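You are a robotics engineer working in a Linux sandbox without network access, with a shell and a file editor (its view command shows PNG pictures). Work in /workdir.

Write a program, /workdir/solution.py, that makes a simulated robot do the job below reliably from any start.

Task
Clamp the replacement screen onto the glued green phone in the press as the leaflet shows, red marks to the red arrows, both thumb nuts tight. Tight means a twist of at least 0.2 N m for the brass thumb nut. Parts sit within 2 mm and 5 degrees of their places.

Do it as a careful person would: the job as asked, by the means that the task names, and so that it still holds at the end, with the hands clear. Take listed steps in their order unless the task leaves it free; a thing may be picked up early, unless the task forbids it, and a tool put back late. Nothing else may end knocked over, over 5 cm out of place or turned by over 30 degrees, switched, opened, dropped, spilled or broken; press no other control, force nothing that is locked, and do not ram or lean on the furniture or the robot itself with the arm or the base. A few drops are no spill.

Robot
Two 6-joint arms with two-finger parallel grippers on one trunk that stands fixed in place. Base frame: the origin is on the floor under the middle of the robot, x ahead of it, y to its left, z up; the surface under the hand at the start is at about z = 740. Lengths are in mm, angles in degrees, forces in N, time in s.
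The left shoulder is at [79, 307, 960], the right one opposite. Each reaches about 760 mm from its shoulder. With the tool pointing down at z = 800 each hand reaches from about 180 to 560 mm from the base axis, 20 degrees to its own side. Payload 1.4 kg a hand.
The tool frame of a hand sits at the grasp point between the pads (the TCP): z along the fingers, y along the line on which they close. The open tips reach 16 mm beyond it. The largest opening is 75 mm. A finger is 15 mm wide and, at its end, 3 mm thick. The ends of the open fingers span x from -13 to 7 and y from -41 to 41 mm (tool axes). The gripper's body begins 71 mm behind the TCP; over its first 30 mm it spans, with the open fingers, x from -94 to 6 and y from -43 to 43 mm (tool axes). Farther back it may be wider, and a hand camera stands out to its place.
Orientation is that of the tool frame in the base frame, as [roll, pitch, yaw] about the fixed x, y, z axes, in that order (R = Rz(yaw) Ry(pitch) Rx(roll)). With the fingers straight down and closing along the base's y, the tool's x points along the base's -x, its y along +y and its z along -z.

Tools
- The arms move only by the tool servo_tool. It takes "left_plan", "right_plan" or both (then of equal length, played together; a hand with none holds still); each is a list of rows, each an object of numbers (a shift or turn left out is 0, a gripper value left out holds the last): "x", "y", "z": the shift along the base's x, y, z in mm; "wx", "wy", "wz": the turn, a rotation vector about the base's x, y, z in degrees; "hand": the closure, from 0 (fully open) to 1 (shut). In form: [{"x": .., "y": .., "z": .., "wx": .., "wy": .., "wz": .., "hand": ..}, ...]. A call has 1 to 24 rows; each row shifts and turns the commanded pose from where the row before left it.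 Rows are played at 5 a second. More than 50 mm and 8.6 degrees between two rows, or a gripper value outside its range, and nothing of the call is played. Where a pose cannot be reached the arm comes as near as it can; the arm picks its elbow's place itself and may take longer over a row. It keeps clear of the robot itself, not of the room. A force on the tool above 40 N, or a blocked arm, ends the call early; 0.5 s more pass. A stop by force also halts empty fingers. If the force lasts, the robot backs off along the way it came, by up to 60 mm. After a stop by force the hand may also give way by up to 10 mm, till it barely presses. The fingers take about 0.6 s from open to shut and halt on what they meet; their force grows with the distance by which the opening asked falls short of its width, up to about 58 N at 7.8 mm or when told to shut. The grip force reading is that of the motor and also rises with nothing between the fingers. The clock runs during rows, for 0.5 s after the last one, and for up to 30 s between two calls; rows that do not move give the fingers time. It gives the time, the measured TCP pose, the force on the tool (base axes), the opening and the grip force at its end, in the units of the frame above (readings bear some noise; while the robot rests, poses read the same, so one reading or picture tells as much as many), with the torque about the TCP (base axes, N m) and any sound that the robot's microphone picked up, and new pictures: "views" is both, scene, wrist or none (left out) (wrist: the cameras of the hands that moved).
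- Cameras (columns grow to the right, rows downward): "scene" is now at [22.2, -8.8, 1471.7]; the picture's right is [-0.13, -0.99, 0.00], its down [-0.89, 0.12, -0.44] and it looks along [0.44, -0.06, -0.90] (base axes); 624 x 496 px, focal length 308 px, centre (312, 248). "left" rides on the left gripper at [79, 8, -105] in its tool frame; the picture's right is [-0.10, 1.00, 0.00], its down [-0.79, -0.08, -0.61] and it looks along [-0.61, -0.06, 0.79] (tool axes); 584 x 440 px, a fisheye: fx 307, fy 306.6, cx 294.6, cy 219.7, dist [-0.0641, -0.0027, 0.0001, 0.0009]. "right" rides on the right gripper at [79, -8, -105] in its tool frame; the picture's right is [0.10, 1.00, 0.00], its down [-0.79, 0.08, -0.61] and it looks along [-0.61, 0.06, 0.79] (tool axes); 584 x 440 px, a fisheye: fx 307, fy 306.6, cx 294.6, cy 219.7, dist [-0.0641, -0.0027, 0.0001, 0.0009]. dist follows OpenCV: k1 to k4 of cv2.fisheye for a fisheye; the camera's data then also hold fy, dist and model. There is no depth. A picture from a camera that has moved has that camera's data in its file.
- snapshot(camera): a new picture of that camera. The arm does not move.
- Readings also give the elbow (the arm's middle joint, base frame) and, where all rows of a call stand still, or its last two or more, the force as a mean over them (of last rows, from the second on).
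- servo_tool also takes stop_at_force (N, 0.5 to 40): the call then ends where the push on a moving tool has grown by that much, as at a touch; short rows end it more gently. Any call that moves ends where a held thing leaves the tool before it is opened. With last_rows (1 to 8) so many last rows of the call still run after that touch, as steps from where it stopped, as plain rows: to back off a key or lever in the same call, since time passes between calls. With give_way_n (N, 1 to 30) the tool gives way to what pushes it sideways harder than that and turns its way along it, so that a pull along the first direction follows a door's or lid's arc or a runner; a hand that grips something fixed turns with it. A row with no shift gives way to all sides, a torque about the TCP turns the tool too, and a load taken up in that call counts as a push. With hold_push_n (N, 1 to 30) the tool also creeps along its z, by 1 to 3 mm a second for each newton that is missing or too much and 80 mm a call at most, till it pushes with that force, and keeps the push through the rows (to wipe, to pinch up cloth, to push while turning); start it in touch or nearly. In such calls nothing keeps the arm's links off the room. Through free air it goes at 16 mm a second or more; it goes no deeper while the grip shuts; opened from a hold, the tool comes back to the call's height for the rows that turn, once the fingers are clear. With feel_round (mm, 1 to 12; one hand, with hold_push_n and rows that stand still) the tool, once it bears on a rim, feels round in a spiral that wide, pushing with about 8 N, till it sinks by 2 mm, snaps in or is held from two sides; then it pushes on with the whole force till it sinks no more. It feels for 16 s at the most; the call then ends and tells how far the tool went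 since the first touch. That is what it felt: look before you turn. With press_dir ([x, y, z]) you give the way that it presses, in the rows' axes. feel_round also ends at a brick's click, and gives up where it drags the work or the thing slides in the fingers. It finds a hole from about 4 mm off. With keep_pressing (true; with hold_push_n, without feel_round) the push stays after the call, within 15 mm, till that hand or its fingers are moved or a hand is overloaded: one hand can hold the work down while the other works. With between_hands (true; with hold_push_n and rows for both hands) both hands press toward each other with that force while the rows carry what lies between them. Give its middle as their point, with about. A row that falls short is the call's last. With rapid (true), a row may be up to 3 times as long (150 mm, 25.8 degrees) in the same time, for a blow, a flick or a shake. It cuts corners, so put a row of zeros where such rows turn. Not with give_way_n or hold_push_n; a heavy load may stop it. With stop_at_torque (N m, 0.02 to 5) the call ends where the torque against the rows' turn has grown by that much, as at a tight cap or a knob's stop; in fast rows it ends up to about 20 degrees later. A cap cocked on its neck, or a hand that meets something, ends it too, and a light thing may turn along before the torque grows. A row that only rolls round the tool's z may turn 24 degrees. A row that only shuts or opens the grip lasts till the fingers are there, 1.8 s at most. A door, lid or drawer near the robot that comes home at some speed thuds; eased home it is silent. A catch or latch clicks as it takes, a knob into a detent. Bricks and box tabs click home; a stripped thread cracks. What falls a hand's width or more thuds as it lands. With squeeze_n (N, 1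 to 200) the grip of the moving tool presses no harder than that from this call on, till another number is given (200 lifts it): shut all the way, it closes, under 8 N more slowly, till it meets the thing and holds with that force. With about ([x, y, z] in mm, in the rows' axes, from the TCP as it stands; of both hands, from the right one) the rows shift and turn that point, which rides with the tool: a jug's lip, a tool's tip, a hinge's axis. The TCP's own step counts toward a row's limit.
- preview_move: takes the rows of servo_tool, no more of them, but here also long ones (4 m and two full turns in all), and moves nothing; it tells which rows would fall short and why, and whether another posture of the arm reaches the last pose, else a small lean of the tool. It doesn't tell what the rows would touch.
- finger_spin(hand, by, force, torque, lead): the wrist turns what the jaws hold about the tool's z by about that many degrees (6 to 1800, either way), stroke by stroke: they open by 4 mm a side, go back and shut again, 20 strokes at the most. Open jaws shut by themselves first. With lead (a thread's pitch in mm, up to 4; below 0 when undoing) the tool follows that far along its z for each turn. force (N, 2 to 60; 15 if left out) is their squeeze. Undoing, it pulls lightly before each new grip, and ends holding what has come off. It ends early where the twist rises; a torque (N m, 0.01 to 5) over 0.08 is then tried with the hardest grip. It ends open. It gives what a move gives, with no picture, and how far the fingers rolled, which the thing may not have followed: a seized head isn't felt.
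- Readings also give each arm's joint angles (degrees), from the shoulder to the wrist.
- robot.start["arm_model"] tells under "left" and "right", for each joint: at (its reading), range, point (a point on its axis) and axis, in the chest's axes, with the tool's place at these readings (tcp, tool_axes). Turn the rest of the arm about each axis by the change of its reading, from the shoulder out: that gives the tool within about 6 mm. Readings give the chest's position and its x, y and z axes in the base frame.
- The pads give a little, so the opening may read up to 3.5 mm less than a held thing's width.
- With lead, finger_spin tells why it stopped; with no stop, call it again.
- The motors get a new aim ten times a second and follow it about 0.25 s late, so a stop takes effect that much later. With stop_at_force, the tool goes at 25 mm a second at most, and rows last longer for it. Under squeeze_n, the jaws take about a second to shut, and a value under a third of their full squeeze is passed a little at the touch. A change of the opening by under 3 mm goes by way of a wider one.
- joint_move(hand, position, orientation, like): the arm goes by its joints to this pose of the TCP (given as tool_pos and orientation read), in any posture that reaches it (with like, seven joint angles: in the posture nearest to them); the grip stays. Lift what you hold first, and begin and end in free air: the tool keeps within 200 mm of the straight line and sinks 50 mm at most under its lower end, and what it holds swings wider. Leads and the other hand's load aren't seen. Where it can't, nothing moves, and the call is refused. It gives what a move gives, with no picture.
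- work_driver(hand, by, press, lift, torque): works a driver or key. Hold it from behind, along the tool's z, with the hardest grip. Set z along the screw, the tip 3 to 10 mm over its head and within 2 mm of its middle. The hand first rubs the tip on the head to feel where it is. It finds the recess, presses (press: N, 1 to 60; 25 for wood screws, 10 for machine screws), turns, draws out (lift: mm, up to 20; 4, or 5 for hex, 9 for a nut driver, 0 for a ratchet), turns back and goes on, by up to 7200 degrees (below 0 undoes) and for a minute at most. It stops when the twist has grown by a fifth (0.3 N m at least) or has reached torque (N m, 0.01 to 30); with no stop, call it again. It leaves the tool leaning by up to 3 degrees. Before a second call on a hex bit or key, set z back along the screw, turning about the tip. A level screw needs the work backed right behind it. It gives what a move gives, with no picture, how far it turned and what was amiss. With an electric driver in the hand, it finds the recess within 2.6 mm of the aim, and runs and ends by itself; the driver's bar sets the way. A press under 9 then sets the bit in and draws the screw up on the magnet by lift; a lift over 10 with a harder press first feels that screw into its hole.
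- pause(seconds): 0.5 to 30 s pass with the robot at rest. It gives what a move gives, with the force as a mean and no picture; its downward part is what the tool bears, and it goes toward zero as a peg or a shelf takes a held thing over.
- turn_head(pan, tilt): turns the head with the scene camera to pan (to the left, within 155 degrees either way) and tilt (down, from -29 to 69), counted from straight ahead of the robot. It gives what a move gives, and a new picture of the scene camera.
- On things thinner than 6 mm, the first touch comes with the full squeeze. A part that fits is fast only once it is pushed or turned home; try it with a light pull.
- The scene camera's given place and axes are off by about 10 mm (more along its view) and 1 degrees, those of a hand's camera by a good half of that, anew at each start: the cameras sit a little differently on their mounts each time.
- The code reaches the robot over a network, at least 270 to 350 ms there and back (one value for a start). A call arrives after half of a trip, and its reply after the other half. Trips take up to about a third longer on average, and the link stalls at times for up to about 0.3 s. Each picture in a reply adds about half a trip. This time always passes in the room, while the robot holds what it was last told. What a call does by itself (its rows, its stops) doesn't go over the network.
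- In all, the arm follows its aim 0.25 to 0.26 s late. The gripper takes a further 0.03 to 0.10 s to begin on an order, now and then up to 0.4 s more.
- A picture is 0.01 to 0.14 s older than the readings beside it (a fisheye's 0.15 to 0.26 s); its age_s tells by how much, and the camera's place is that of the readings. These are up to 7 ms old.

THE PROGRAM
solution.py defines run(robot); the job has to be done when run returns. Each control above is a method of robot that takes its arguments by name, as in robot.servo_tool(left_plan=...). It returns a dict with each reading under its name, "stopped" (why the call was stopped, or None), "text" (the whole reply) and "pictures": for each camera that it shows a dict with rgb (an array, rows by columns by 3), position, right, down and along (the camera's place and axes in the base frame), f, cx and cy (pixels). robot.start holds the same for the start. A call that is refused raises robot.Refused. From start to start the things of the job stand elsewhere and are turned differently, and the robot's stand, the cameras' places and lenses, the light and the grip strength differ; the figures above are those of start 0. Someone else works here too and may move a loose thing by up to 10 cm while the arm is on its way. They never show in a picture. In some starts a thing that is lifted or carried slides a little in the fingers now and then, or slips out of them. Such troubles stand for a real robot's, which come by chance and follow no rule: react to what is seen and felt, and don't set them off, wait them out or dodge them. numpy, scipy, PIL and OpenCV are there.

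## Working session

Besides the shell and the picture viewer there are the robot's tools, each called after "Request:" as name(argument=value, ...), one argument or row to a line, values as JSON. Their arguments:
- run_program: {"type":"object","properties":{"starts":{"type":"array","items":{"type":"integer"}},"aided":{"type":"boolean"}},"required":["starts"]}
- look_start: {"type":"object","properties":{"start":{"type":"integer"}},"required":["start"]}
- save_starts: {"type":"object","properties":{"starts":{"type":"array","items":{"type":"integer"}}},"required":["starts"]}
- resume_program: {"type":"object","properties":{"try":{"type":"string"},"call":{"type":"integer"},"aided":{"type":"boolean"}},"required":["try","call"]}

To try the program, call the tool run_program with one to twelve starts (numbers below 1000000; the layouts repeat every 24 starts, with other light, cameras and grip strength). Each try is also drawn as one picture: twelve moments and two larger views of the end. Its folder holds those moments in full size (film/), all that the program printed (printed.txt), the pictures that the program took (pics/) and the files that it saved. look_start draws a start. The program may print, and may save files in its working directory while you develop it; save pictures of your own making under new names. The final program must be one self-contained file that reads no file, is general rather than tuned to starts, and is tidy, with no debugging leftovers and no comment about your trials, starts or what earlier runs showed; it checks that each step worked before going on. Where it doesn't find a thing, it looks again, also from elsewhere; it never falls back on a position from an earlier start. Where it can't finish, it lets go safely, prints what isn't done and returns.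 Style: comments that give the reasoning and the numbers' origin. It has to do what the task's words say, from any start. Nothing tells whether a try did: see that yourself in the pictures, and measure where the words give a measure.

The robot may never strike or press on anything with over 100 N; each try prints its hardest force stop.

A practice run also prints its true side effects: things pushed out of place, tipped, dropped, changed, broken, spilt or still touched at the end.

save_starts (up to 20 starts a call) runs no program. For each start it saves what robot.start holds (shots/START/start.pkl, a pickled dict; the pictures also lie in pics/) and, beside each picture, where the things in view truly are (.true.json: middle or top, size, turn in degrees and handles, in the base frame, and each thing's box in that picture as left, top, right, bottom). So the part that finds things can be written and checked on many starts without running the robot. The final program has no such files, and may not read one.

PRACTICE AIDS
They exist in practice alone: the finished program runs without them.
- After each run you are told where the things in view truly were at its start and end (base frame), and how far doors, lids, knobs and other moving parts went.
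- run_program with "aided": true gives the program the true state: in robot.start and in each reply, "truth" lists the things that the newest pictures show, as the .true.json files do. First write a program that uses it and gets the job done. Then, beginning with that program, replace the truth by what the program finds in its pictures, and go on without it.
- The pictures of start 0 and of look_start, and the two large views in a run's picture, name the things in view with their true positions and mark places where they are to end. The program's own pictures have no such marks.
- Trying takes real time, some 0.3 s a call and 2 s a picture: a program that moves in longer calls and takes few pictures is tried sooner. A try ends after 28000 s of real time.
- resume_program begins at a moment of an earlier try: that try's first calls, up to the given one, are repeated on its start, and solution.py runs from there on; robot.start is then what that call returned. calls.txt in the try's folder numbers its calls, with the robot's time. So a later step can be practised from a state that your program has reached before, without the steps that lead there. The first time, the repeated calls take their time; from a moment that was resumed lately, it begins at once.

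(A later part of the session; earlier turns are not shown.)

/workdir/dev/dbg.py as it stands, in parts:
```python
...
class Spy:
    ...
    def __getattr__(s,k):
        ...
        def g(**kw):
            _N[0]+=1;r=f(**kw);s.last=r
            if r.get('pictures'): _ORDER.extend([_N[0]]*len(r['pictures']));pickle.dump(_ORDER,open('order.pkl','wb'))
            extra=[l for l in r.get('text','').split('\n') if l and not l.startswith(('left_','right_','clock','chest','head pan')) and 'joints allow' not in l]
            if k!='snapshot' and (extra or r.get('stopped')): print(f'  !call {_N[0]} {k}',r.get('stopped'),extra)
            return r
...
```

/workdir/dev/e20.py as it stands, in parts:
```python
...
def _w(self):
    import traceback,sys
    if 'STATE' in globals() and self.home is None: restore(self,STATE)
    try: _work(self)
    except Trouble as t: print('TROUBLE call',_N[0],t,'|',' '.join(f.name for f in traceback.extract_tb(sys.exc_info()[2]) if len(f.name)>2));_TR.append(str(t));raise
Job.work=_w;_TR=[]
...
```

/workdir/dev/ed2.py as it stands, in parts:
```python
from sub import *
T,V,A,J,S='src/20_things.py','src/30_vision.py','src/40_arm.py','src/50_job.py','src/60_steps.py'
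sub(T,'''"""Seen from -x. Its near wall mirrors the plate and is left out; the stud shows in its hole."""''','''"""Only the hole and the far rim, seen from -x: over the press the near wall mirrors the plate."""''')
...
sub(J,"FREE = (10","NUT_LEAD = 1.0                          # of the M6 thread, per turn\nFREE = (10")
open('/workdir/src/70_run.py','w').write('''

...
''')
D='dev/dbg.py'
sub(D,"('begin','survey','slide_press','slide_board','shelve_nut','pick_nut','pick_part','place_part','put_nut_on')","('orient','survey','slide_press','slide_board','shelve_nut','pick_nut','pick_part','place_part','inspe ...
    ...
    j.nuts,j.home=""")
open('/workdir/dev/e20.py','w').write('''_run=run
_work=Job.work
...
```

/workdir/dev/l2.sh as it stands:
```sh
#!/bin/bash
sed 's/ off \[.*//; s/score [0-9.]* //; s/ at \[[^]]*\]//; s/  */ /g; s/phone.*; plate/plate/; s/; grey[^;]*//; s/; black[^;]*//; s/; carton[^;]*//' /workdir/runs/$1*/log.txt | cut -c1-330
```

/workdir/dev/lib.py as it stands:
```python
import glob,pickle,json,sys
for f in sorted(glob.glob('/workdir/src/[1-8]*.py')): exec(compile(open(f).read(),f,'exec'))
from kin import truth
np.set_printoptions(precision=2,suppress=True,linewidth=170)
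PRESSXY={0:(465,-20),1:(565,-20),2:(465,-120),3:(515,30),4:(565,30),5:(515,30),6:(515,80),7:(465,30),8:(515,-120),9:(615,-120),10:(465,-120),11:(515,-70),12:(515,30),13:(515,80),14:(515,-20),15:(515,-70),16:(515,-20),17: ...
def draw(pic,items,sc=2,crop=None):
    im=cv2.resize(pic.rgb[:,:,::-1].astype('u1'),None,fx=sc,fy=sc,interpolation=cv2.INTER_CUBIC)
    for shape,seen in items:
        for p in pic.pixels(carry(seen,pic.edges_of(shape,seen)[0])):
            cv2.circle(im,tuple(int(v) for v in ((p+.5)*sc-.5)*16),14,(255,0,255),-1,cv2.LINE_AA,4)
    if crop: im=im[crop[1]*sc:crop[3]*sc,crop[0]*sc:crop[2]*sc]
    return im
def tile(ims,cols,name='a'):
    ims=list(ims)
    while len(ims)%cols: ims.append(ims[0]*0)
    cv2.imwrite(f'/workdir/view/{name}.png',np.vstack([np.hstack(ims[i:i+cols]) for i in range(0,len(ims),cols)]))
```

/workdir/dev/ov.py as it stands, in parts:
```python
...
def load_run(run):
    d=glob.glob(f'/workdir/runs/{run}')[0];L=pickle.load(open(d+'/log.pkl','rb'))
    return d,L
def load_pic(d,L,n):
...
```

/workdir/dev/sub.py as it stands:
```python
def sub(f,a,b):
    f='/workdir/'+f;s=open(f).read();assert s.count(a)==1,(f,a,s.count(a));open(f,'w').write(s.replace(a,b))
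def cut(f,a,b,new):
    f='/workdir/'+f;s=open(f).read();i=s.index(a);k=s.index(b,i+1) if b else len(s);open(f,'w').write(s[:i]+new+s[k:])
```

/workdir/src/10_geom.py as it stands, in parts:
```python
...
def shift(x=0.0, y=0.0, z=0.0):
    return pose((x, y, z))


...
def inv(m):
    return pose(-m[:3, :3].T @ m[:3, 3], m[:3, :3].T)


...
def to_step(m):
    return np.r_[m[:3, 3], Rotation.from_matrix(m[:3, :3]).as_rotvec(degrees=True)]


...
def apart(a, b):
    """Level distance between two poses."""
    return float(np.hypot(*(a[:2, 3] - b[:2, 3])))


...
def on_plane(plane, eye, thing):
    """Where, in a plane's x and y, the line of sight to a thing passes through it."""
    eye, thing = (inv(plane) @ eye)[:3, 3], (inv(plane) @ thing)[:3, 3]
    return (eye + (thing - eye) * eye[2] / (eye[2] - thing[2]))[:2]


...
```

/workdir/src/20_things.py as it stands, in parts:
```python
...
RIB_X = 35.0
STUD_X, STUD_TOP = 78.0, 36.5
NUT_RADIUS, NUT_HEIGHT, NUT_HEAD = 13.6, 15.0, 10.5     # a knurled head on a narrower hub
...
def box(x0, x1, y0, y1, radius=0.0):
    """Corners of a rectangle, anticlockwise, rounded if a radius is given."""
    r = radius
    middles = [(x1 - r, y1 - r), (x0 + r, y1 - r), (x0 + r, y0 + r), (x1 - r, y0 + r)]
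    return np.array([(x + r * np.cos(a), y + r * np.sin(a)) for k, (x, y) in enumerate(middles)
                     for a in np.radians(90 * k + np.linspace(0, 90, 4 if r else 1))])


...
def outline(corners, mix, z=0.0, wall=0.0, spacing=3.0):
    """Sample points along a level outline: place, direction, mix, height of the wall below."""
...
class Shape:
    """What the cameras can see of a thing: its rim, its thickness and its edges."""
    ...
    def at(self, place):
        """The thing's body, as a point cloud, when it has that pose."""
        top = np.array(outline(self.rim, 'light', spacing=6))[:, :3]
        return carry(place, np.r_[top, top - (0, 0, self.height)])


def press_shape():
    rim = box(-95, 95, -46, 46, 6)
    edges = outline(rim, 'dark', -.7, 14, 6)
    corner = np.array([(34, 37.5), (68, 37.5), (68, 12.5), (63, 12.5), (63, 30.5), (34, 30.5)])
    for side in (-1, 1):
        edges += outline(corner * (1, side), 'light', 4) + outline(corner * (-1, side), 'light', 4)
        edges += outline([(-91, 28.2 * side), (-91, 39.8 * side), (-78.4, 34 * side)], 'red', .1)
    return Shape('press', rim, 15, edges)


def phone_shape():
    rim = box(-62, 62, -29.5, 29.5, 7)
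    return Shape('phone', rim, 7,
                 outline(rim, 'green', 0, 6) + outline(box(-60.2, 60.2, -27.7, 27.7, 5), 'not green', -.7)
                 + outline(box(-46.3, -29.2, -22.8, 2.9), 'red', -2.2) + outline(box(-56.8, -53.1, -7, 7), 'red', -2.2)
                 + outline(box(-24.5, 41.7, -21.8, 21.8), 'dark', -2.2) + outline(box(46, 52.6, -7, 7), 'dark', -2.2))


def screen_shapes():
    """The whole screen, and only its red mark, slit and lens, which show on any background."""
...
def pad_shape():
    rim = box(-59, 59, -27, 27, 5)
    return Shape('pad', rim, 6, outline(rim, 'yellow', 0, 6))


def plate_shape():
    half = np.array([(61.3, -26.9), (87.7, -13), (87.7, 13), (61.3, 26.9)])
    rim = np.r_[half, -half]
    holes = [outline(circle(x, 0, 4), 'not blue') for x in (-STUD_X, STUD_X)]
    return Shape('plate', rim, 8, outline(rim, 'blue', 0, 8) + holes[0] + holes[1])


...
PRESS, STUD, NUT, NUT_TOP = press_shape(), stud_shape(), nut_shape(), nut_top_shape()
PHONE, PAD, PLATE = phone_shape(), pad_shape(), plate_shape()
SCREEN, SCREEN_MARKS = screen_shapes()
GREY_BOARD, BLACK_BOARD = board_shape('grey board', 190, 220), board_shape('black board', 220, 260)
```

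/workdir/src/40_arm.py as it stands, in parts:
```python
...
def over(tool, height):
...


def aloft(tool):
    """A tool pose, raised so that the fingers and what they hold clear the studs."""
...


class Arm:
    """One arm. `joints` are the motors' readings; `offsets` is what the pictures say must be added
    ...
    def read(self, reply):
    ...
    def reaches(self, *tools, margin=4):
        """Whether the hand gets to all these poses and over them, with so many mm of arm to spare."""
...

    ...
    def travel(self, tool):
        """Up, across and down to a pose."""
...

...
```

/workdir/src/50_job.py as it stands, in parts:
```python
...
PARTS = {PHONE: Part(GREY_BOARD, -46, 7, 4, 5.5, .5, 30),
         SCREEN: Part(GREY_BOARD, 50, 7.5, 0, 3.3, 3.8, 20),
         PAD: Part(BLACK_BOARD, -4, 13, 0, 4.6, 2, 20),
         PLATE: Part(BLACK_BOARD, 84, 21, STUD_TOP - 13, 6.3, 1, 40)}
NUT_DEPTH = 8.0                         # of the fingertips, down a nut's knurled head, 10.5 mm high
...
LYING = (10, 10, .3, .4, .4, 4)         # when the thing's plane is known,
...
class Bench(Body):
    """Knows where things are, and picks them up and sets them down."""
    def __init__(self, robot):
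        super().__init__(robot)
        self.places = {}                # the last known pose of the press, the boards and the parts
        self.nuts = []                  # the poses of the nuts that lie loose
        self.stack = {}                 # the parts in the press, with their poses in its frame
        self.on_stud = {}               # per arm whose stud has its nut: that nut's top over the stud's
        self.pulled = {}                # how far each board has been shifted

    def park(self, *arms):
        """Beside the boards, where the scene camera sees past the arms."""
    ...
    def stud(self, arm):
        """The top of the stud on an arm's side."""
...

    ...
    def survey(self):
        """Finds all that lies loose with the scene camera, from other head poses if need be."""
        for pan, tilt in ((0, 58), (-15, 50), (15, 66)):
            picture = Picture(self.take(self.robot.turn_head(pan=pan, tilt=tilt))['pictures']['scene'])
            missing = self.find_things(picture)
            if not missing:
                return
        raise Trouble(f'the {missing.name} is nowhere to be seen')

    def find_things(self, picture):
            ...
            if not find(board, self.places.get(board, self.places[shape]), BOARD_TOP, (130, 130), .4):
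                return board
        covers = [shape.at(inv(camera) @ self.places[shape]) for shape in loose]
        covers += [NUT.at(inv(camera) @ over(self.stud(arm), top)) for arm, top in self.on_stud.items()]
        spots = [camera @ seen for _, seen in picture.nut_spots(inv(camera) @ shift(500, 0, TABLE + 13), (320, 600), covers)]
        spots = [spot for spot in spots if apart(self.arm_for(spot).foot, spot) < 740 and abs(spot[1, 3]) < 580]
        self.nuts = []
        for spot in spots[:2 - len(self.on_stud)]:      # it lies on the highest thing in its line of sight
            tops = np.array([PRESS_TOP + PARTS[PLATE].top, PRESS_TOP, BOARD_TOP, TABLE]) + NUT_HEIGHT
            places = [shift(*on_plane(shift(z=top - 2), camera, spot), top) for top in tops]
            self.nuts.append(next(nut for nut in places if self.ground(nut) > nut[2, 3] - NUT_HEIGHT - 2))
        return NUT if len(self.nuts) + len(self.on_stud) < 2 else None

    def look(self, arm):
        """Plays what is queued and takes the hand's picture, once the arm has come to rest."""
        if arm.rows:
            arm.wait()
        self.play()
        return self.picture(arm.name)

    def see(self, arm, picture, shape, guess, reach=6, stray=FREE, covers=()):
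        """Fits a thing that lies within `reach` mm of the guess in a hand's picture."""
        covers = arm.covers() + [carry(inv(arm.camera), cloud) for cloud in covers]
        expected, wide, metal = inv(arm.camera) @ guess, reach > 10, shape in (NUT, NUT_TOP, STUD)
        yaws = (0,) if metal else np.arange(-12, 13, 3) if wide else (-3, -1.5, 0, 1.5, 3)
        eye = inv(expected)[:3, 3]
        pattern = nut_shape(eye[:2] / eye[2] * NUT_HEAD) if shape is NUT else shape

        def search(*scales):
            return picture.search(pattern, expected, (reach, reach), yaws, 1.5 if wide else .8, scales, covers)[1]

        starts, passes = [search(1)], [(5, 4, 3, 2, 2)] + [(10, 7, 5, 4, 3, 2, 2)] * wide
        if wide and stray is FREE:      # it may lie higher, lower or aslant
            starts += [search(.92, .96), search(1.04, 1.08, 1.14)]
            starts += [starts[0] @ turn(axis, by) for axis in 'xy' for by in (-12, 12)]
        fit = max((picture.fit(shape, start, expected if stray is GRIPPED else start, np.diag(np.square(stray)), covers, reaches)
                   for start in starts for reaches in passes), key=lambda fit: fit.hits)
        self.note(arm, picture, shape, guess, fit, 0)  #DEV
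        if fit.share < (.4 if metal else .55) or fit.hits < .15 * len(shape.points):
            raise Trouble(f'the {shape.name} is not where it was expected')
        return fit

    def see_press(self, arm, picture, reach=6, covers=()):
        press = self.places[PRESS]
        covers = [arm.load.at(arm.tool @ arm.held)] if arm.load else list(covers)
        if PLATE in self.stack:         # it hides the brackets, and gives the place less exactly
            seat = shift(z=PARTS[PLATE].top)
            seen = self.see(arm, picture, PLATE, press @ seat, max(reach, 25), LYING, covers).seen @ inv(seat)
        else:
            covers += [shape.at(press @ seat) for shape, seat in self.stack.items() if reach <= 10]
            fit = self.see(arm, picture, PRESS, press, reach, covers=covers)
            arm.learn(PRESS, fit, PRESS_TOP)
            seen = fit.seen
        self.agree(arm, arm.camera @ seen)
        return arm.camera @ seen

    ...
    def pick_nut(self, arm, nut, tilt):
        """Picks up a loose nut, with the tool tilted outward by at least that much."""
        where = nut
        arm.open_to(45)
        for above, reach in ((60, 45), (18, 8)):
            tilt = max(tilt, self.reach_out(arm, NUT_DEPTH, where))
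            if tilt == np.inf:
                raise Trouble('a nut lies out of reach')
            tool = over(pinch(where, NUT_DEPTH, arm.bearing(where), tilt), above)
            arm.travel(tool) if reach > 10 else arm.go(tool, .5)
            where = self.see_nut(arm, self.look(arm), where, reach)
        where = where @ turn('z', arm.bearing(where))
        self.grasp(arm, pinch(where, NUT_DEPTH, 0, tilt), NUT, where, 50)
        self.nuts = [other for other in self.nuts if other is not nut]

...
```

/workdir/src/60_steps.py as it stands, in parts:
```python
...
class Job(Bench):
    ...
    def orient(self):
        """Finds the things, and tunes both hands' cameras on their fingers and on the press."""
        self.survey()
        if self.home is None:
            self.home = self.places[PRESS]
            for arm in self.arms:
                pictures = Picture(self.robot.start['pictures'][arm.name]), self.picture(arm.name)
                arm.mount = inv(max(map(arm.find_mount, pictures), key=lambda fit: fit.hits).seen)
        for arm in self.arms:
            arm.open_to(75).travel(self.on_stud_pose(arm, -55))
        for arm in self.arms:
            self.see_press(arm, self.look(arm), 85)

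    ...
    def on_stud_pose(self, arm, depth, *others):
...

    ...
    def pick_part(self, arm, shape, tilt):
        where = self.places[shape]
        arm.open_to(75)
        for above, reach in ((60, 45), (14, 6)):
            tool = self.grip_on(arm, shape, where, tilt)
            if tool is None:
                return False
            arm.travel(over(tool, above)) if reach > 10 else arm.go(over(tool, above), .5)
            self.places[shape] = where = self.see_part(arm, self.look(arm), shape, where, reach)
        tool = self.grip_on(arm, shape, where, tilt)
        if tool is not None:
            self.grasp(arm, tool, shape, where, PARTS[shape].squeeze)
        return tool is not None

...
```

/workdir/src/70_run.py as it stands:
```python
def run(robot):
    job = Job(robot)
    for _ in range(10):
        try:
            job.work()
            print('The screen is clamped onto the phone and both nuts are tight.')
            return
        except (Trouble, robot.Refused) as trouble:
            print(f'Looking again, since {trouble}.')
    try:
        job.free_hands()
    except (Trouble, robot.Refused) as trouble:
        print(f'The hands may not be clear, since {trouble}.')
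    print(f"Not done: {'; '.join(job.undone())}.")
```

Request:
resume_program(
  try="029_start7",
  call=314,
  aided=true,
)

```text
start 7: the program ran to its end; ended at 725 s after 47 calls; force stops 0; side effects: none; picture: runs/031_start7/film.png
truly, at the start (base frame, mm): glued green phone middle [398.0, 274.0, 757.0], turned -83.0 degrees; replacement screen middle [493.0, 285.0, 754.0], turned -83.0 degrees; yellow rubber pad middle [377.0, -193.0, 756.0], turned -89.0 degrees; blue pressure plate middle [465.0, -192.0, 757.0], turned -89.0 degrees; brass thumb nut middle [319.0, 104.0, 747.0], turned -78.0 degrees; brass thumb nut middle [545.0, -358.0, 747.0], turned 98.0 degrees; black press board middle [381.0, -193.0, 747.0], turned -89.0 degrees; grey screen board middle [443.0, 279.0, 746.0], turned -83.0 degrees
truly, at the end (base frame, mm): glued green phone middle [427.0, 34.0, 758.0], turned -90.0 degrees; replacement screen middle [427.0, 34.0, 760.0], turned -90.0 degrees; yellow rubber pad middle [427.0, 34.0, 765.0], turned -90.0 degrees; blue pressure plate middle [427.0, 35.0, 772.0], turned -89.0 degrees; brass thumb nut middle [427.0, -43.0, 784.0], turned -100.0 degrees; brass thumb nut middle [426.0, 113.0, 784.0], turned 173.0 degrees; grey screen board middle [443.0, 279.0, 746.0], turned -83.0 degrees; black press board middle [381.0, -193.0, 747.0], turned -89.0 degrees
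FAIL KeyError('clock')
['the plate is not where it was expected', 'the plate is not where it was expected', 'the plate is not where it was expected', 'the plate is not where it was expected', 'the plate is not where it was expected', 'the plate is not where it was expected', 'the plate is not where it was expected', 'the plate is not where it was expected', 'the plate is not where it was expected', 'the plate is not where it was expected'] ['Not done: the nuts are not tight.\n']
```

```bash
cd /workdir; sed -i 's/cut -c1-200/cut -c1-330/' dev/l2.sh; dev/l2.sh 031
```

```text
== free_hands [] call 5 t 606.0
 TRUTH free_hands plate 427,35,772 -89 t0; nut 427,-43,784 -100 t0; nut 426,113,784 173 t0
== orient [] call 6 t 610.8
== survey [] call 6 t 610.8
 TRUTH survey plate 427,35,772 -89 t0; nut 427,-43,784 -100 t0; nut 426,113,784 173 t0
 see#9 l plate share 0.53 hits 64 vs guess [-3.02 -5.21 -0.17 -0.17 0.19 0.46]
 TRUTH orient plate 427,35,772 -89 t0; nut 427,-43,784 -100 t0; nut 426,113,784 173 t0; base 427,35,765 -90 t0
TROUBLE call 9 the plate is not where it was expected | work orient see_press see
Looking again, since the plate is not where it was expected.
== free_hands [] call 9 t None
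 TRUTH free_hands plate 427,35,772 -89 t0; nut 427,-43,784 -100 t0; nut 426,113,784 173 t0
== orient [] call 10 t 622.8
== survey [] call 10 t 622.8
 TRUTH survey plate 427,35,772 -89 t0; nut 427,-43,784 -100 t0; nut 426,113,784 173 t0
 see#13 l plate share 0.44 hits 54 vs guess [-9.65 -6.22 0.12 -0.03 -0.32 0.27]
 TRUTH orient plate 427,35,772 -89 t0; nut 427,-43,784 -100 t0; nut 426,113,784 173 t0; base 427,35,765 -90 t0
TROUBLE call 13 the plate is not where it was expected | work orient see_press see
Looking again, since the plate is not where it was expected.
== free_hands [] call 13 t None
 TRUTH free_hands plate 427,35,772 -89 t0; nut 427,-43,784 -100 t0; nut 426,113,784 173 t0
== orient [] call 14 t 634.6
== survey [] call 14 t 634.6
 TRUTH survey plate 427,35,772 -89 t0; nut 427,-43,784 -100 t0; nut 426,113,784 173 t0
 see#17 l plate share 0.47 hits 56 vs guess [-7.62 -5.85 0.06 -0.03 -0.2 -0.01]
 TRUTH orient plate 427,35,772 -89 t0; nut 427,-43,784 -100 t0; nut 426,113,784 173 t0; base 427,35,765 -90 t0
TROUBLE call 17 the plate is not where it was expected | work orient see_press see
Looking again, since the plate is not where it was expected.
== free_hands [] call 17 t None
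 TRUTH free_hands plate 427,35,772 -89 t0; nut 427,-43,784 -100 t0; nut 426,113,784 173 t0
== orient [] call 18 t 646.2
== survey [] call 18 t 646.2
 TRUTH survey plate 427,35,772 -89 t0; nut 427,-43,784 -100 t0; nut 426,113,784 173 t0
 see#21 l plate share 0.44 hits 54 vs guess [-9.51 -6.03 0.07 -0.06 -0.23 0.16]
 TRUTH orient plate 427,35,772 -89 t0; nut 427,-43,784 -100 t0; nut 426,113,784 173 t0; base 427,35,765 -90 t0
TROUBLE call 21 the plate is not where it was expected | work orient see_press see
Looking again, since the plate is not where it was expected.
== free_hands [] call 21 t None
 TRUTH free_hands plate 427,35,772 -89 t0; nut 427,-43,784 -100 t0; nut 426,113,784 173 t0
== orient [] call 22 t 657.5
== survey [] call 22 t 657.5
 TRUTH survey plate 427,35,772 -89 t0; nut 427,-43,784 -100 t0; nut 426,113,784 173 t0
 see#25 l plate share 0.51 hits 61 vs guess [-3.68 -5. -0.17 -0.15 0.18 0.41]
 TRUTH orient plate 427,35,772 -89 t0; nut 427,-43,784 -100 t0; nut 426,113,784 173 t0; base 427,35,765 -90 t0
TROUBLE call 25 the plate is not where it was expected | work orient see_press see
Looking again, since the plate is not where it was expected.
== free_hands [] call 25 t None
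 TRUTH free_hands plate 427,35,772 -89 t0; nut 427,-43,784 -100 t0; nut 426,113,784 173 t0
== orient [] call 26 t 669.3
== survey [] call 26 t 669.3
 TRUTH survey plate 427,35,772 -89 t0; nut 427,-43,784 -100 t0; nut 426,113,784 173 t0
 see#29 l plate share 0.51 hits 62 vs guess [-3.9 -5.44 -0.17 -0.11 0.22 0.36]
 TRUTH orient plate 427,35,772 -89 t0; nut 427,-43,784 -100 t0; nut 426,113,784 173 t0; base 427,35,765 -90 t0
TROUBLE call 29 the plate is not where it was expected | work orient see_press see
Looking again, since the plate is not where it was expected.
== free_hands [] call 29 t None
 TRUTH free_hands plate 427,35,772 -89 t0; nut 427,-43,784 -100 t0; nut 426,113,784 173 t0
== orient [] call 30 t 680.4
== survey [] call 30 t 680.4
 TRUTH survey plate 427,35,772 -89 t0; nut 427,-43,784 -100 t0; nut 426,113,784 173 t0
 see#33 l plate share 0.53 hits 64 vs guess [-3.43 -5.27 -0.18 -0.14 0.23 0.44]
 TRUTH orient plate 427,35,772 -89 t0; nut 427,-43,784 -100 t0; nut 426,113,784 173 t0; base 427,35,765 -90 t0
TROUBLE call 33 the plate is not where it was expected | work orient see_press see
Looking again, since the plate is not where it was expected.
== free_hands [] call 33 t None
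 TRUTH free_hands plate 427,35,772 -89 t0; nut 427,-43,784 -100 t0; nut 426,113,784 173 t0
== orient [] call 34 t 691.5
== survey [] call 34 t 691.5
 TRUTH survey plate 427,35,772 -89 t0; nut 427,-43,784 -100 t0; nut 426,113,784 173 t0
 see#37 l plate share 0.54 hits 65 vs guess [-2.82 -5.19 -0.19 -0.17 0.24 0.49]
 TRUTH orient plate 427,35,772 -89 t0; nut 427,-43,784 -100 t0; nut 426,113,784 173 t0; base 427,35,765 -90 t0
TROUBLE call 37 the plate is not where it was expected | work orient see_press see
Looking again, since the plate is not where it was expected.
== free_hands [] call 37 t None
 TRUTH free_hands plate 427,35,772 -89 t0; nut 427,-43,784 -100 t0; nut 426,113,784 173 t0
== orient [] call 38 t 702.6
== survey [] call 38 t 702.6
 TRUTH survey plate 427,35,772 -89 t0; nut 427,-43,784 -100 t0; nut 426,113,784 173 t0
 see#41 l plate share 0.52 hits 63 vs guess [-3.01 -5.26 -0.18 -0.16 0.2 0.38]
 TRUTH orient plate 427,35,772 -89 t0; nut 427,-43,784 -100 t0; nut 426,113,784 173 t0; base 427,35,765 -90 t0
TROUBLE call 41 the plate is not where it was expected | work orient see_press see
Looking again, since the plate is not where it was expected.
== free_hands [] call 41 t None
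 TRUTH free_hands plate 427,35,772 -89 t0; nut 427,-43,784 -100 t0; nut 426,113,784 173 t0
== orient [] call 42 t 713.6
== survey [] call 42 t 713.6
 TRUTH survey plate 427,35,772 -89 t0; nut 427,-43,784 -100 t0; nut 426,113,784 173 t0
 see#45 l plate share 0.50 hits 61 vs guess [-3.73 -5.55 -0.16 -0.13 0.19 0.36]
 TRUTH orient plate 427,35,772 -89 t0; nut 427,-43,784 -100 t0; nut 426,113,784 173 t0; base 427,35,765 -90 t0
TROUBLE call 45 the plate is not where it was expected | work orient see_press see
Looking again, since the plate is not where it was expected.
== free_hands [] call 45 t None
 TRUTH free_hands plate 427,35,772 -89 t0; nut 427,-43,784 -100 t0; nut 426,113,784 173 t0
Not done: the nuts are not tight.
Traceback (most recent call last):
 File "solution.py", line 1428, in run
 try: body(Spy(robot))
 ~~~~^^^^^^^^^^^^
 File "solution.py", line 1444, in body
 _run(r);r.snapshot(camera='scene');print('END',r.last['clock'],'calls',_N[0])
 ~~~~~~^^^^^^^^^
KeyError: 'clock'
```

```bash
cd /workdir && python dev/ov.py 031_start7 2 2 60,20,420,300 1 9 13; python - <<'EOF'
import sys;sys.path.insert(0,'/workdir/dev')
from ov import *
for r in ('029_start7','028_start7'):
    d,L=load_run(r);print([(e['arm'][0],round(e['share'],2)) for e in L if e['shape']=='plate'])
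EOF
```

```text
[('r', np.float64(0.65)), ('r', np.float64(0.7)), ('r', np.float64(0.68)), ('r', np.float64(0.71)), ('r', np.float64(0.88)), ('r', np.float64(0.86)), ('r', np.float64(0.83))]
[('r', np.float64(0.76)), ('r', np.float64(0.76)), ('r', np.float64(0.76)), ('r', np.float64(0.76)), ('r', np.float64(0.69)), ('r', np.float64(0.66)), ('r', np.float64(0.74)), ('r', np.float64(0.74)), ('r', np.float64(0.7))]
```

View /workdir/view/a.png

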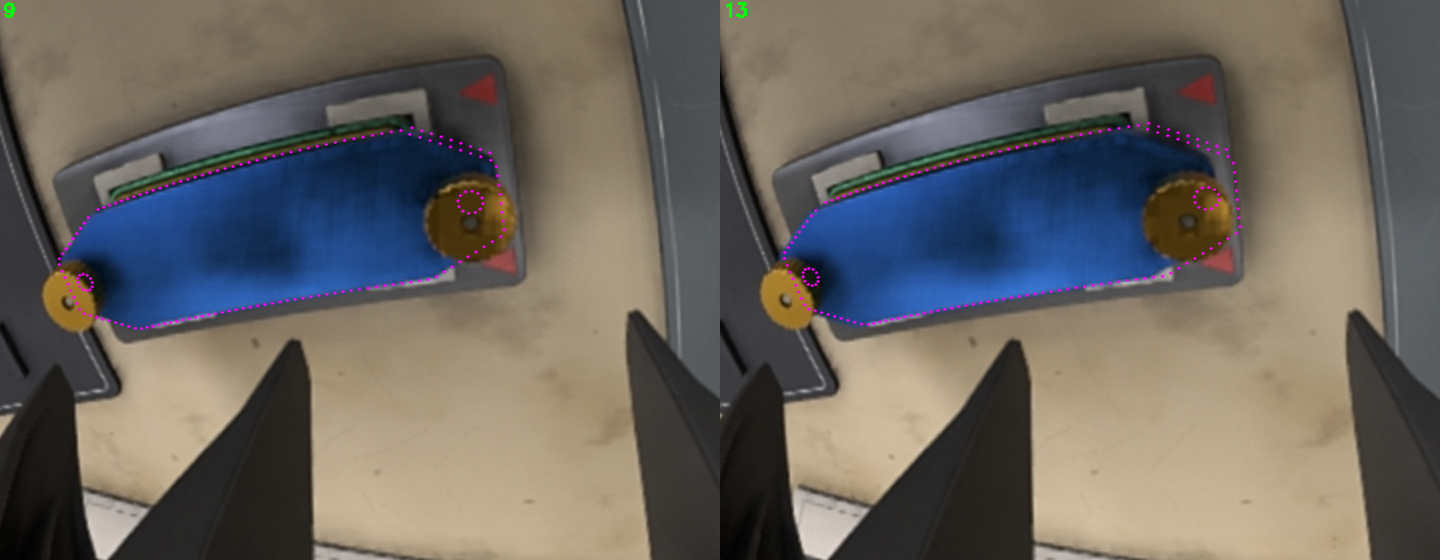

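```bash
cd /workdir/dev && cat > ed3.py <<'EOF'
from sub import *
T,V,A,J,S='src/20_things.py','src/30_vision.py','src/40_arm.py','src/50_job.py','src/60_steps.py'
cut(T,"def press_shape","def phone_shape",'''def press_shape(plate=None):
    """The press with its brackets, or closed, with the plate over them."""
    rim = box(-95, 95, -46, 46, 6)
    edges = outline(rim, 'dark', -.7, 14, 6) + (outline(plate.rim, 'blue', PLATE_TOP, 8) if plate else [])
    corner = np.array([(34, 37.5), (68, 37.5), (68, 12.5), (63, 12.5), (63, 30.5), (34, 30.5)])
    for side in (-1, 1):
        if not plate:
            edges += outline(corner * (1, side), 'light', 4) + outline(corner * (-1, side), 'light', 4)
        edges += outline([(-91, 28.2 * side), (-91, 39.8 * side), (-78.4, 34 * side)], 'red', .1)
    return Shape('closed press' if plate else 'press', rim, 15, edges)


''')
sub(T,"STUD_X, STUD_TOP = 78.0, 36.5","STUD_X, STUD_TOP, PLATE_TOP = 78.0, 36.5, 21.0           # in the press's frame")
sub(T,"SCREEN, SCREEN_MARKS = screen_shapes()","SCREEN, SCREEN_MARKS = screen_shapes()\nCLOSED_PRESS = press_shape(PLATE)")
sub(J,"""            seat = shift(z=PARTS[PLATE].top)
            seen = self.see(arm, picture, PLATE, press @ seat, max(reach, 25), LYING, covers).seen @ inv(seat)
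""","""            seen = self.see(arm, picture, CLOSED_PRESS, press, max(reach, 25), LYING, covers).seen
""")
sub(J,"84, 21, STUD_TOP","84, PLATE_TOP, STUD_TOP")
sub(J,"(.4 if metal else .55)","(.35 if shape is CLOSED_PRESS else .4 if metal else .55)")
for f in (J,S):
    s=open('/workdir/'+f).read().replace('PARTS[PLATE].top','PLATE_TOP');open('/workdir/'+f,'w').write(s)
sub('dev/dbg.py',"r=f(**kw);s.last=r","r=f(**kw);s.last={**getattr(s,'last',{}),**r}")
sub('dev/dbg.py',"s._r=r;","s._r=r;s.last={};")
EOF
python ed3.py; cd ..; cat > dev/a24.py <<'EOF'
import sys;sys.path.insert(0,'/workdir/dev')
from ov import *
class A:
    covers=Arm.covers
B=Bench.__new__(Bench);last=[None]
def note(a,p,s,g,f,sc): last[0]=f
B.note=note;ims=[]
for run in sys.argv[1:]:
    d,L=load_run(run)
    for i,e in enumerate(L):
        if e['shape']!='plate': continue
        p=load_pic(d,L,e['n']);a=A();a.opening,a.mount,a.camera=e['opening'],e['mount'],e['camera']
        g=e['guess']@shift(z=-21);cov=[NUT.at(a.camera@L[i-1]['seen'])] if L[i-1]['n']==e['n'] and L[i-1]['shape']=='nut' else []
        x=min((-78,78),key=lambda x:apart(g@shift(x),a.camera@inv(a.mount)));out=''
        for st in (LYING,(10,10,2,1,1,4)):
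            try: B.see(a,p,CLOSED_PRESS,g,25,st,cov)
            except Trouble as t: print(t)
            f=last[0];H=g@shift(x,0,21)
            out+=' | %.2f %s'%(f.share,on_plane(H,a.camera,a.camera@f.seen@shift(x,0,21))-on_plane(H,a.camera,a.camera@e['seen']@shift(x)))
        print(run,e['n'],x,'was %.2f'%e['share'],on_plane(H,a.camera,a.camera@e['seen']@shift(x)),out,to_step(inv(g)@a.camera@f.seen)[2:5])
        ims.append(draw(p,[(CLOSED_PRESS,f.seen)],2,[130,40,490,300]))
tile([ims[i] for i in (1,5,-1,-2)],2)
EOF
python dev/a24.py 029_start7 028_start7 031_start7
```

```text
029_start7 17 78 was 0.65 [ 1.   -1.53]  | 0.64 [-0.38  0.06] | 0.69 [ 0.01 -0.16] [-1.32  0.05  0.62]
029_start7 26 78 was 0.70 [-0.44 -0.72]  | 0.61 [-1.9  -0.02] | 0.65 [-0.41 -0.56] [-1.64  0.03  0.39]
029_start7 31 78 was 0.68 [1.55 0.93]  | 0.62 [0.06 0.16] | 0.65 [ 0.05 -0.33] [-1.84  0.05  0.27]
029_start7 40 78 was 0.71 [-1.95 -0.6 ]  | 0.59 [-1.5  -0.13] | 0.68 [-0.02 -0.53] [-1.8   0.1   0.31]
029_start7 53 -78 was 0.88 [-1.48  2.47]  | 0.79 [-0.04  0.11] | 0.80 [-0.05  0.06] [-0.57  0.07  0.02]
029_start7 57 -78 was 0.86 [1.46 1.24]  | 0.40 [-0.27 -0.33] | 0.55 [-0.35 -0.62] [-2.33  1.54  0.41]
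the closed press is not where it was expected
029_start7 62 -78 was 0.83 [-0.47 -0.96]  | 0.25 [-0.58 -0.78] | 0.54 [ 0.01 -0.32] [-1.77  0.62  0.36]
the closed press is not where it was expected
the closed press is not where it was expected
028_start7 16 78 was 0.76 [ 1.07 -0.61]  | 0.14 [-1.85 18.1 ] | 0.15 [ 0.12 10.85] [-3.16 -1.01 -0.25]
028_start7 25 78 was 0.76 [-2.    1.37]  | 0.61 [-0.41  0.05] | 0.63 [-0.19 -0.08] [-0.71  0.15  0.46]
028_start7 36 78 was 0.76 [0.61 1.22]  | 0.60 [-0.15 -0.02] | 0.61 [-0.07 -0.19] [-1.24  0.05  0.46]
028_start7 47 78 was 0.76 [-0.38  0.58]  | 0.57 [-1.23  0.02] | 0.64 [-0.27 -0.16] [-0.99  0.22  0.44]
028_start7 58 78 was 0.69 [-1.32  0.34]  | 0.61 [-0.06  0.09] | 0.65 [0.06 0.02] [-0.84  0.08  0.61]
the closed press is not where it was expected
the closed press is not where it was expected
028_start7 69 78 was 0.66 [-1.03  0.3 ]  | 0.28 [-0.64  6.66] | 0.27 [1.32 7.5 ] [0.01 1.02 0.78]
028_start7 80 78 was 0.74 [0.74 0.82]  | 0.60 [0.09 0.19] | 0.61 [-0.03 -0.04] [-1.47  0.16  0.49]
028_start7 91 78 was 0.74 [-1.36  0.2 ]  | 0.59 [-0.    0.12] | 0.59 [ 0.15 -0.14] [-1.02  0.04  0.48]
the closed press is not where it was expected
the closed press is not where it was expected
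028_start7 105 78 was 0.70 [-0.8  0.7]  | 0.31 [0.93 6.61] | 0.30 [0.78 6.51] [-0.12  0.67  0.03]
the closed press is not where it was expected
the closed press is not where it was expected
031_start7 9 -78 was 0.53 [-3.01 -5.81]  | 0.17 [ 7.73 13.73] | 0.20 [ 6.91 12.89] [-5.63  0.08  0.6 ]
031_start7 13 -78 was 0.44 [-9.65 -6.71]  | 0.42 [23.77  0.45] | 0.45 [29.42  0.53] [-2.97  0.29  1.22]
031_start7 17 -78 was 0.47 [-7.62 -5.93]  | 0.41 [21.85  0.01] | 0.44 [26.87  0.07] [-2.63  0.38  1.05]
031_start7 21 -78 was 0.44 [-9.51 -6.34]  | 0.44 [24.16  0.22] | 0.43 [28.13  0.32] [-2.62  0.28  0.76]
the closed press is not where it was expected
the closed press is not where it was expected
031_start7 25 -78 was 0.51 [-3.68 -5.53]  | 0.14 [18.42 15.62] | 0.19 [ 7.05 12.26] [-5.67  0.03  0.66]
031_start7 29 -78 was 0.51 [-3.89 -5.88]  | 0.42 [18.29  0.01] | 0.44 [23.56 -0.06] [-2.8   0.31  1.17]
the closed press is not where it was expected
the closed press is not where it was expected
031_start7 33 -78 was 0.53 [-3.42 -5.81]  | 0.16 [ 1.03 25.02] | 0.18 [ 0.93 24.76] [ 0.51  0.56 -0.  ]
the closed press is not where it was expected
the closed press is not where it was expected
031_start7 37 -78 was 0.54 [-2.81 -5.81]  | 0.15 [11.65 17.07] | 0.19 [ 7.8  15.35] [-6.06 -0.38  0.72]
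the closed press is not where it was expected
the closed press is not where it was expected
031_start7 41 -78 was 0.52 [-3.01 -5.75]  | 0.13 [11.3  16.82] | 0.21 [ 7.14 13.08] [-5.84  0.04  0.86]
031_start7 45 -78 was 0.50 [-3.72 -5.99]  | 0.43 [17.59  0.08] | 0.43 [18.03  0.24] [-0.53 -0.06 -0.47]
```

View /workdir/view/a.png

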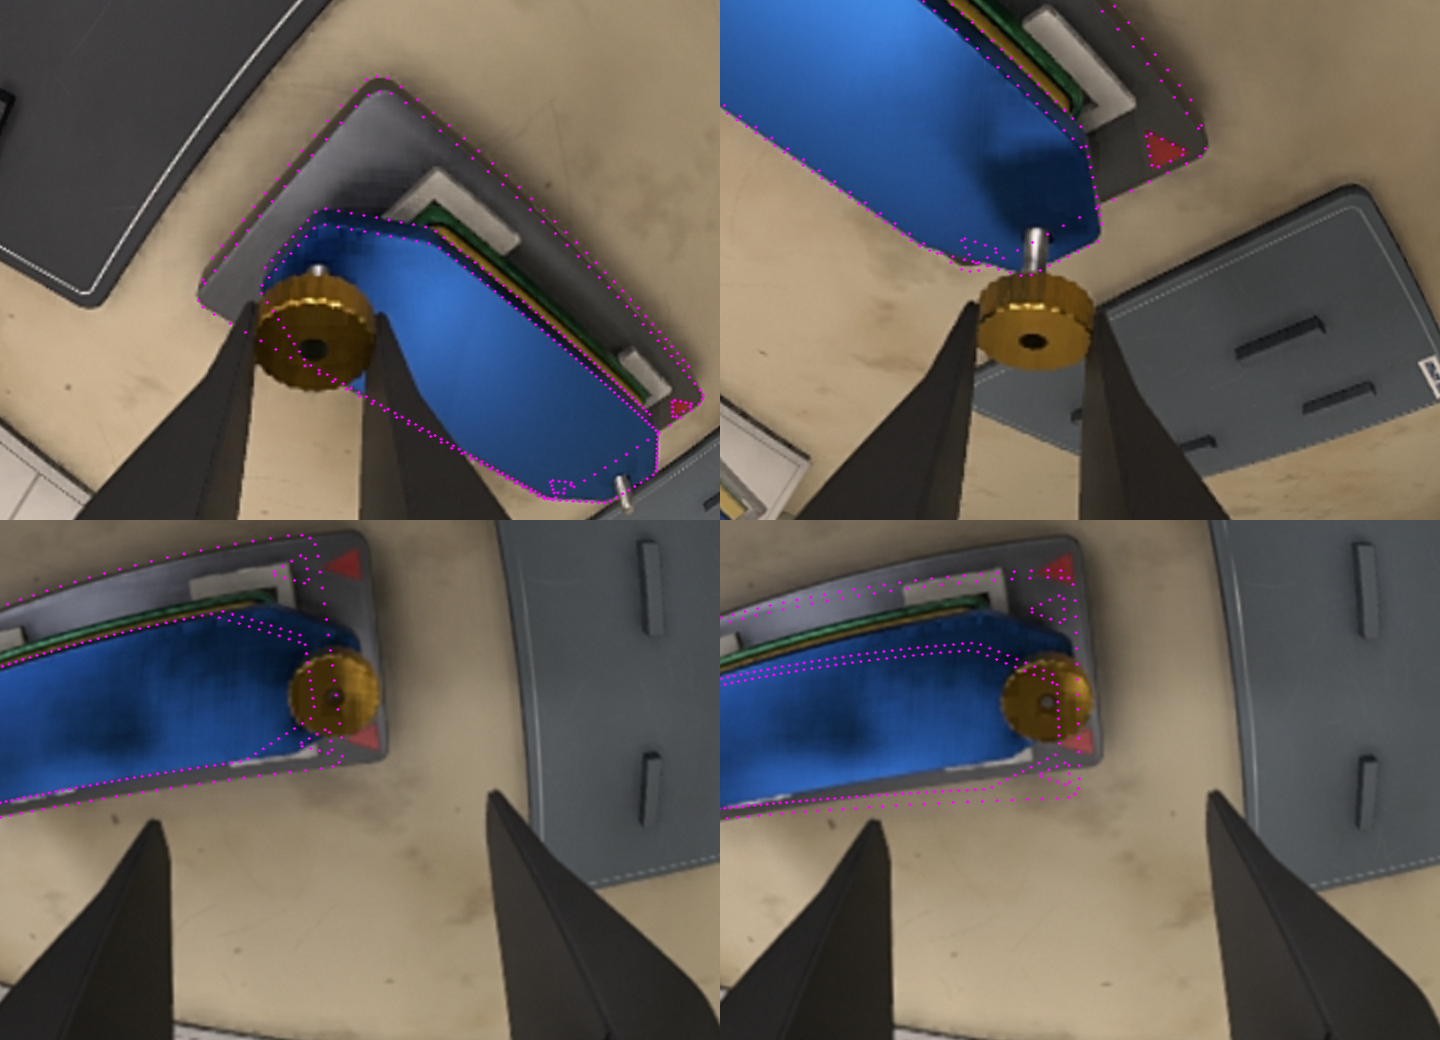

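```bash
cd /workdir/dev && cat > ed4.py <<'EOF'
from sub import *
T,V,A,J,S='src/20_things.py','src/30_vision.py','src/40_arm.py','src/50_job.py','src/60_steps.py'
old=open('/workdir/src_v3/20_things.py').read()
cut(T,"def press_shape","def phone_shape",old[old.index("def press_shape"):old.index("def phone_shape")])
sub(T,"\nCLOSED_PRESS = press_shape(PLATE)","\nPLATE, PLATE_RIM = plate_shapes()")
sub(T,"PHONE, PAD, PLATE = phone_shape(), pad_shape(), plate_shape()","PHONE, PAD = phone_shape(), pad_shape()")
sub(T,"def plate_shape():\n",'def plate_shapes():\n    """The whole plate, and only its rim, for when studs or nuts hide the holes."""\n')
sub(T,"""    return Shape('plate', rim, 8, outline(rim, 'blue', 0, 8) + holes[0] + holes[1])""","""    edges = outline(rim, 'blue', 0, 8)
    return Shape('plate', rim, 8, edges + holes[0] + holes[1]), Shape("plate's rim", rim, 8, edges)""")
sub(J,"""            seen = self.see(arm, picture, CLOSED_PRESS, press, max(reach, 25), LYING, covers).seen
""","""            covers += [NUT.at(over(self.stud(side), top)) for side, top in self.on_stud.items() if reach <= 10]
            fit = self.see(arm, picture, PLATE_RIM, over(press, PLATE_TOP), max(reach, 25), LYING, covers)
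            seen = fit.seen @ shift(z=-PLATE_TOP)
""")
sub(J,"(.35 if shape is CLOSED_PRESS else .4 if metal else .55)","(.4 if metal or shape is PLATE_RIM else .55)")
sub(J,"""        self.pulled = {}                # how far each board has been shifted
""","""        self.pulled = {}                # how far each board has been shifted
        self.setbacks = 0               # after each, first looks are taken from another place
""")
sub(J,"        for pan, tilt in ((0, 58), (-15, 50), (15, 66)):","        for pan, tilt in np.roll([(0, 58), (-12, 54), (12, 62)], -self.setbacks, 0).tolist():")
sub(J,"    def look(self, arm):",'''    def vantage(self, arm, tool):
        """The pose for a first look at a thing, varied with each setback."""
        varied = tool @ shift(*[(0, 0, 0), (10, 20, -10), (10, -20, -10), (20, 0, -25)][self.setbacks % 4])
        return aloft(varied if arm.reaches(varied) else tool)

    def look(self, arm):''')
sub(J,"arm.travel(tool) if reach > 10","arm.travel(self.vantage(arm, tool)) if reach > 10")
sub(S,"arm.travel(over(tool, above)) if reach > 10","arm.travel(self.vantage(arm, over(tool, above))) if reach > 10")
sub(S,"travel(self.on_stud_pose(arm, -55))","travel(self.vantage(arm, self.on_stud_pose(arm, -55)))")
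sub('src/70_run.py',"    for _ in range(10):","    while job.setbacks < 10:")
sub('src/70_run.py',"""            print(f'Looking again, since {trouble}.')
""","""            print(f'Looking again, since {trouble}.')
            job.setbacks += 1
""")
sub('dev/e20.py',"_TR.append(str(t));raise","_TR.append(str(t));self.setbacks+=10*(_TR.count(str(t))>=3);raise")
EOF
python ed4.py; cd ..; python dev/a23.py "plate>plate's rim" 85 LYING 031_start7 028_start7 | cut -c1-100; dev/build.sh /tmp/st.pkl
```

```text
031_start7 9 share 0.66 (was 0.53) hits 64 [-2.67 -5.21 -0.21 -0.16  0.29  0.56] 0.1s
031_start7 13 share 0.51 (was 0.44) hits 50 [-9.67 -6.24  0.11  0.   -0.28  0.02] 0.1s
031_start7 17 share 0.49 (was 0.47) hits 47 [-8.96 -5.91  0.12 -0.01 -0.32 -0.13] 0.1s
031_start7 21 share 0.49 (was 0.44) hits 48 [-9.6  -6.12  0.08 -0.01 -0.22  0.04] 0.1s
031_start7 25 share 0.52 (was 0.51) hits 50 [-7.89 -5.44  0.1  -0.   -0.28  0.19] 0.1s
031_start7 29 share 0.51 (was 0.51) hits 48 [-9.43 -5.93  0.11 -0.   -0.29 -0.08] 0.1s
031_start7 33 share 0.49 (was 0.53) hits 48 [-8.84 -5.74  0.11 -0.01 -0.32 -0.  ] 0.1s
031_start7 37 share 0.53 (was 0.54) hits 52 [-9.23 -5.64  0.07 -0.01 -0.2   0.03] 0.1s
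031_start7 41 share 0.46 (was 0.52) hits 45 [-9.27 -5.74  0.12 -0.01 -0.33 -0.06] 0.1s
031_start7 45 share 0.64 (was 0.50) hits 62 [-3.85 -5.53 -0.17 -0.14  0.23  0.43] 0.1s
028_start7 16 share 0.83 (was 0.76) hits 100 [ 1.28 -0.59 -0.23 -0.37 -0.41 -0.13] 0.1s
028_start7 25 share 0.85 (was 0.76) hits 90 [-2.15  0.63  0.03 -0.03  0.11  0.64] 0.1s
028_start7 36 share 0.84 (was 0.76) hits 89 [ 0.59  1.54 -0.05 -0.16 -0.04 -0.2 ] 0.1s
028_start7 47 share 0.83 (was 0.76) hits 88 [-0.53  0.3  -0.   -0.06  0.02  0.25] 0.1s
028_start7 58 share 0.84 (was 0.69) hits 86 [-1.29  0.66  0.01 -0.14  0.21 -0.01] 0.1s
028_start7 69 share 0.82 (was 0.66) hits 88 [-1.6   0.25  0.02 -0.07  0.11 -0.02] 0.1s
028_start7 80 share 0.84 (was 0.74) hits 86 [ 0.95  0.95 -0.09 -0.32  0.02  0.1 ] 0.1s
028_start7 91 share 0.81 (was 0.74) hits 92 [-1.2   0.35  0.02 -0.07  0.07 -0.  ] 0.1s
028_start7 105 share 0.82 (was 0.70) hits 88 [-0.17  0.6  -0.09 -0.21 -0.11  0.19] 0.1s
```

Request:
resume_program(
  try="029_start7",
  call=314,
  aided=true,
)

```text
start 7: the program ran to its end; ended at 1189 s after 304 calls; force stops 0; side effects: none; picture: runs/032_start7/film.png
truly, at the start (base frame, mm): glued green phone middle [398.0, 274.0, 757.0], turned -83.0 degrees; replacement screen middle [493.0, 285.0, 754.0], turned -83.0 degrees; yellow rubber pad middle [377.0, -193.0, 756.0], turned -89.0 degrees; blue pressure plate middle [465.0, -192.0, 757.0], turned -89.0 degrees; brass thumb nut middle [319.0, 104.0, 747.0], turned -78.0 degrees; brass thumb nut middle [545.0, -358.0, 747.0], turned 98.0 degrees; black press board middle [381.0, -193.0, 747.0], turned -89.0 degrees; grey screen board middle [443.0, 279.0, 746.0], turned -83.0 degrees
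truly, at the end (base frame, mm): glued green phone middle [444.0, 28.0, 758.0], turned -105.0 degrees; replacement screen middle [444.0, 27.0, 760.0], turned -105.0 degrees; yellow rubber pad middle [445.0, 29.0, 764.0], turned -105.0 degrees; blue pressure plate middle [445.0, 27.0, 771.0], turned -104.0 degrees; brass thumb nut middle [425.0, -48.0, 783.0], turned -173.0 degrees; brass thumb nut middle [464.0, 103.0, 783.0], turned 137.0 degrees; grey screen board middle [443.0, 279.0, 746.0], turned -83.0 degrees; black press board middle [381.0, -193.0, 747.0], turned -89.0 degrees
ok
['the press has not come along', 'the press has not come along', 'the press has not come along'] ['Not done: the press or a board is not back in its place.\n', 'END 1188.5 calls 304\n']
```

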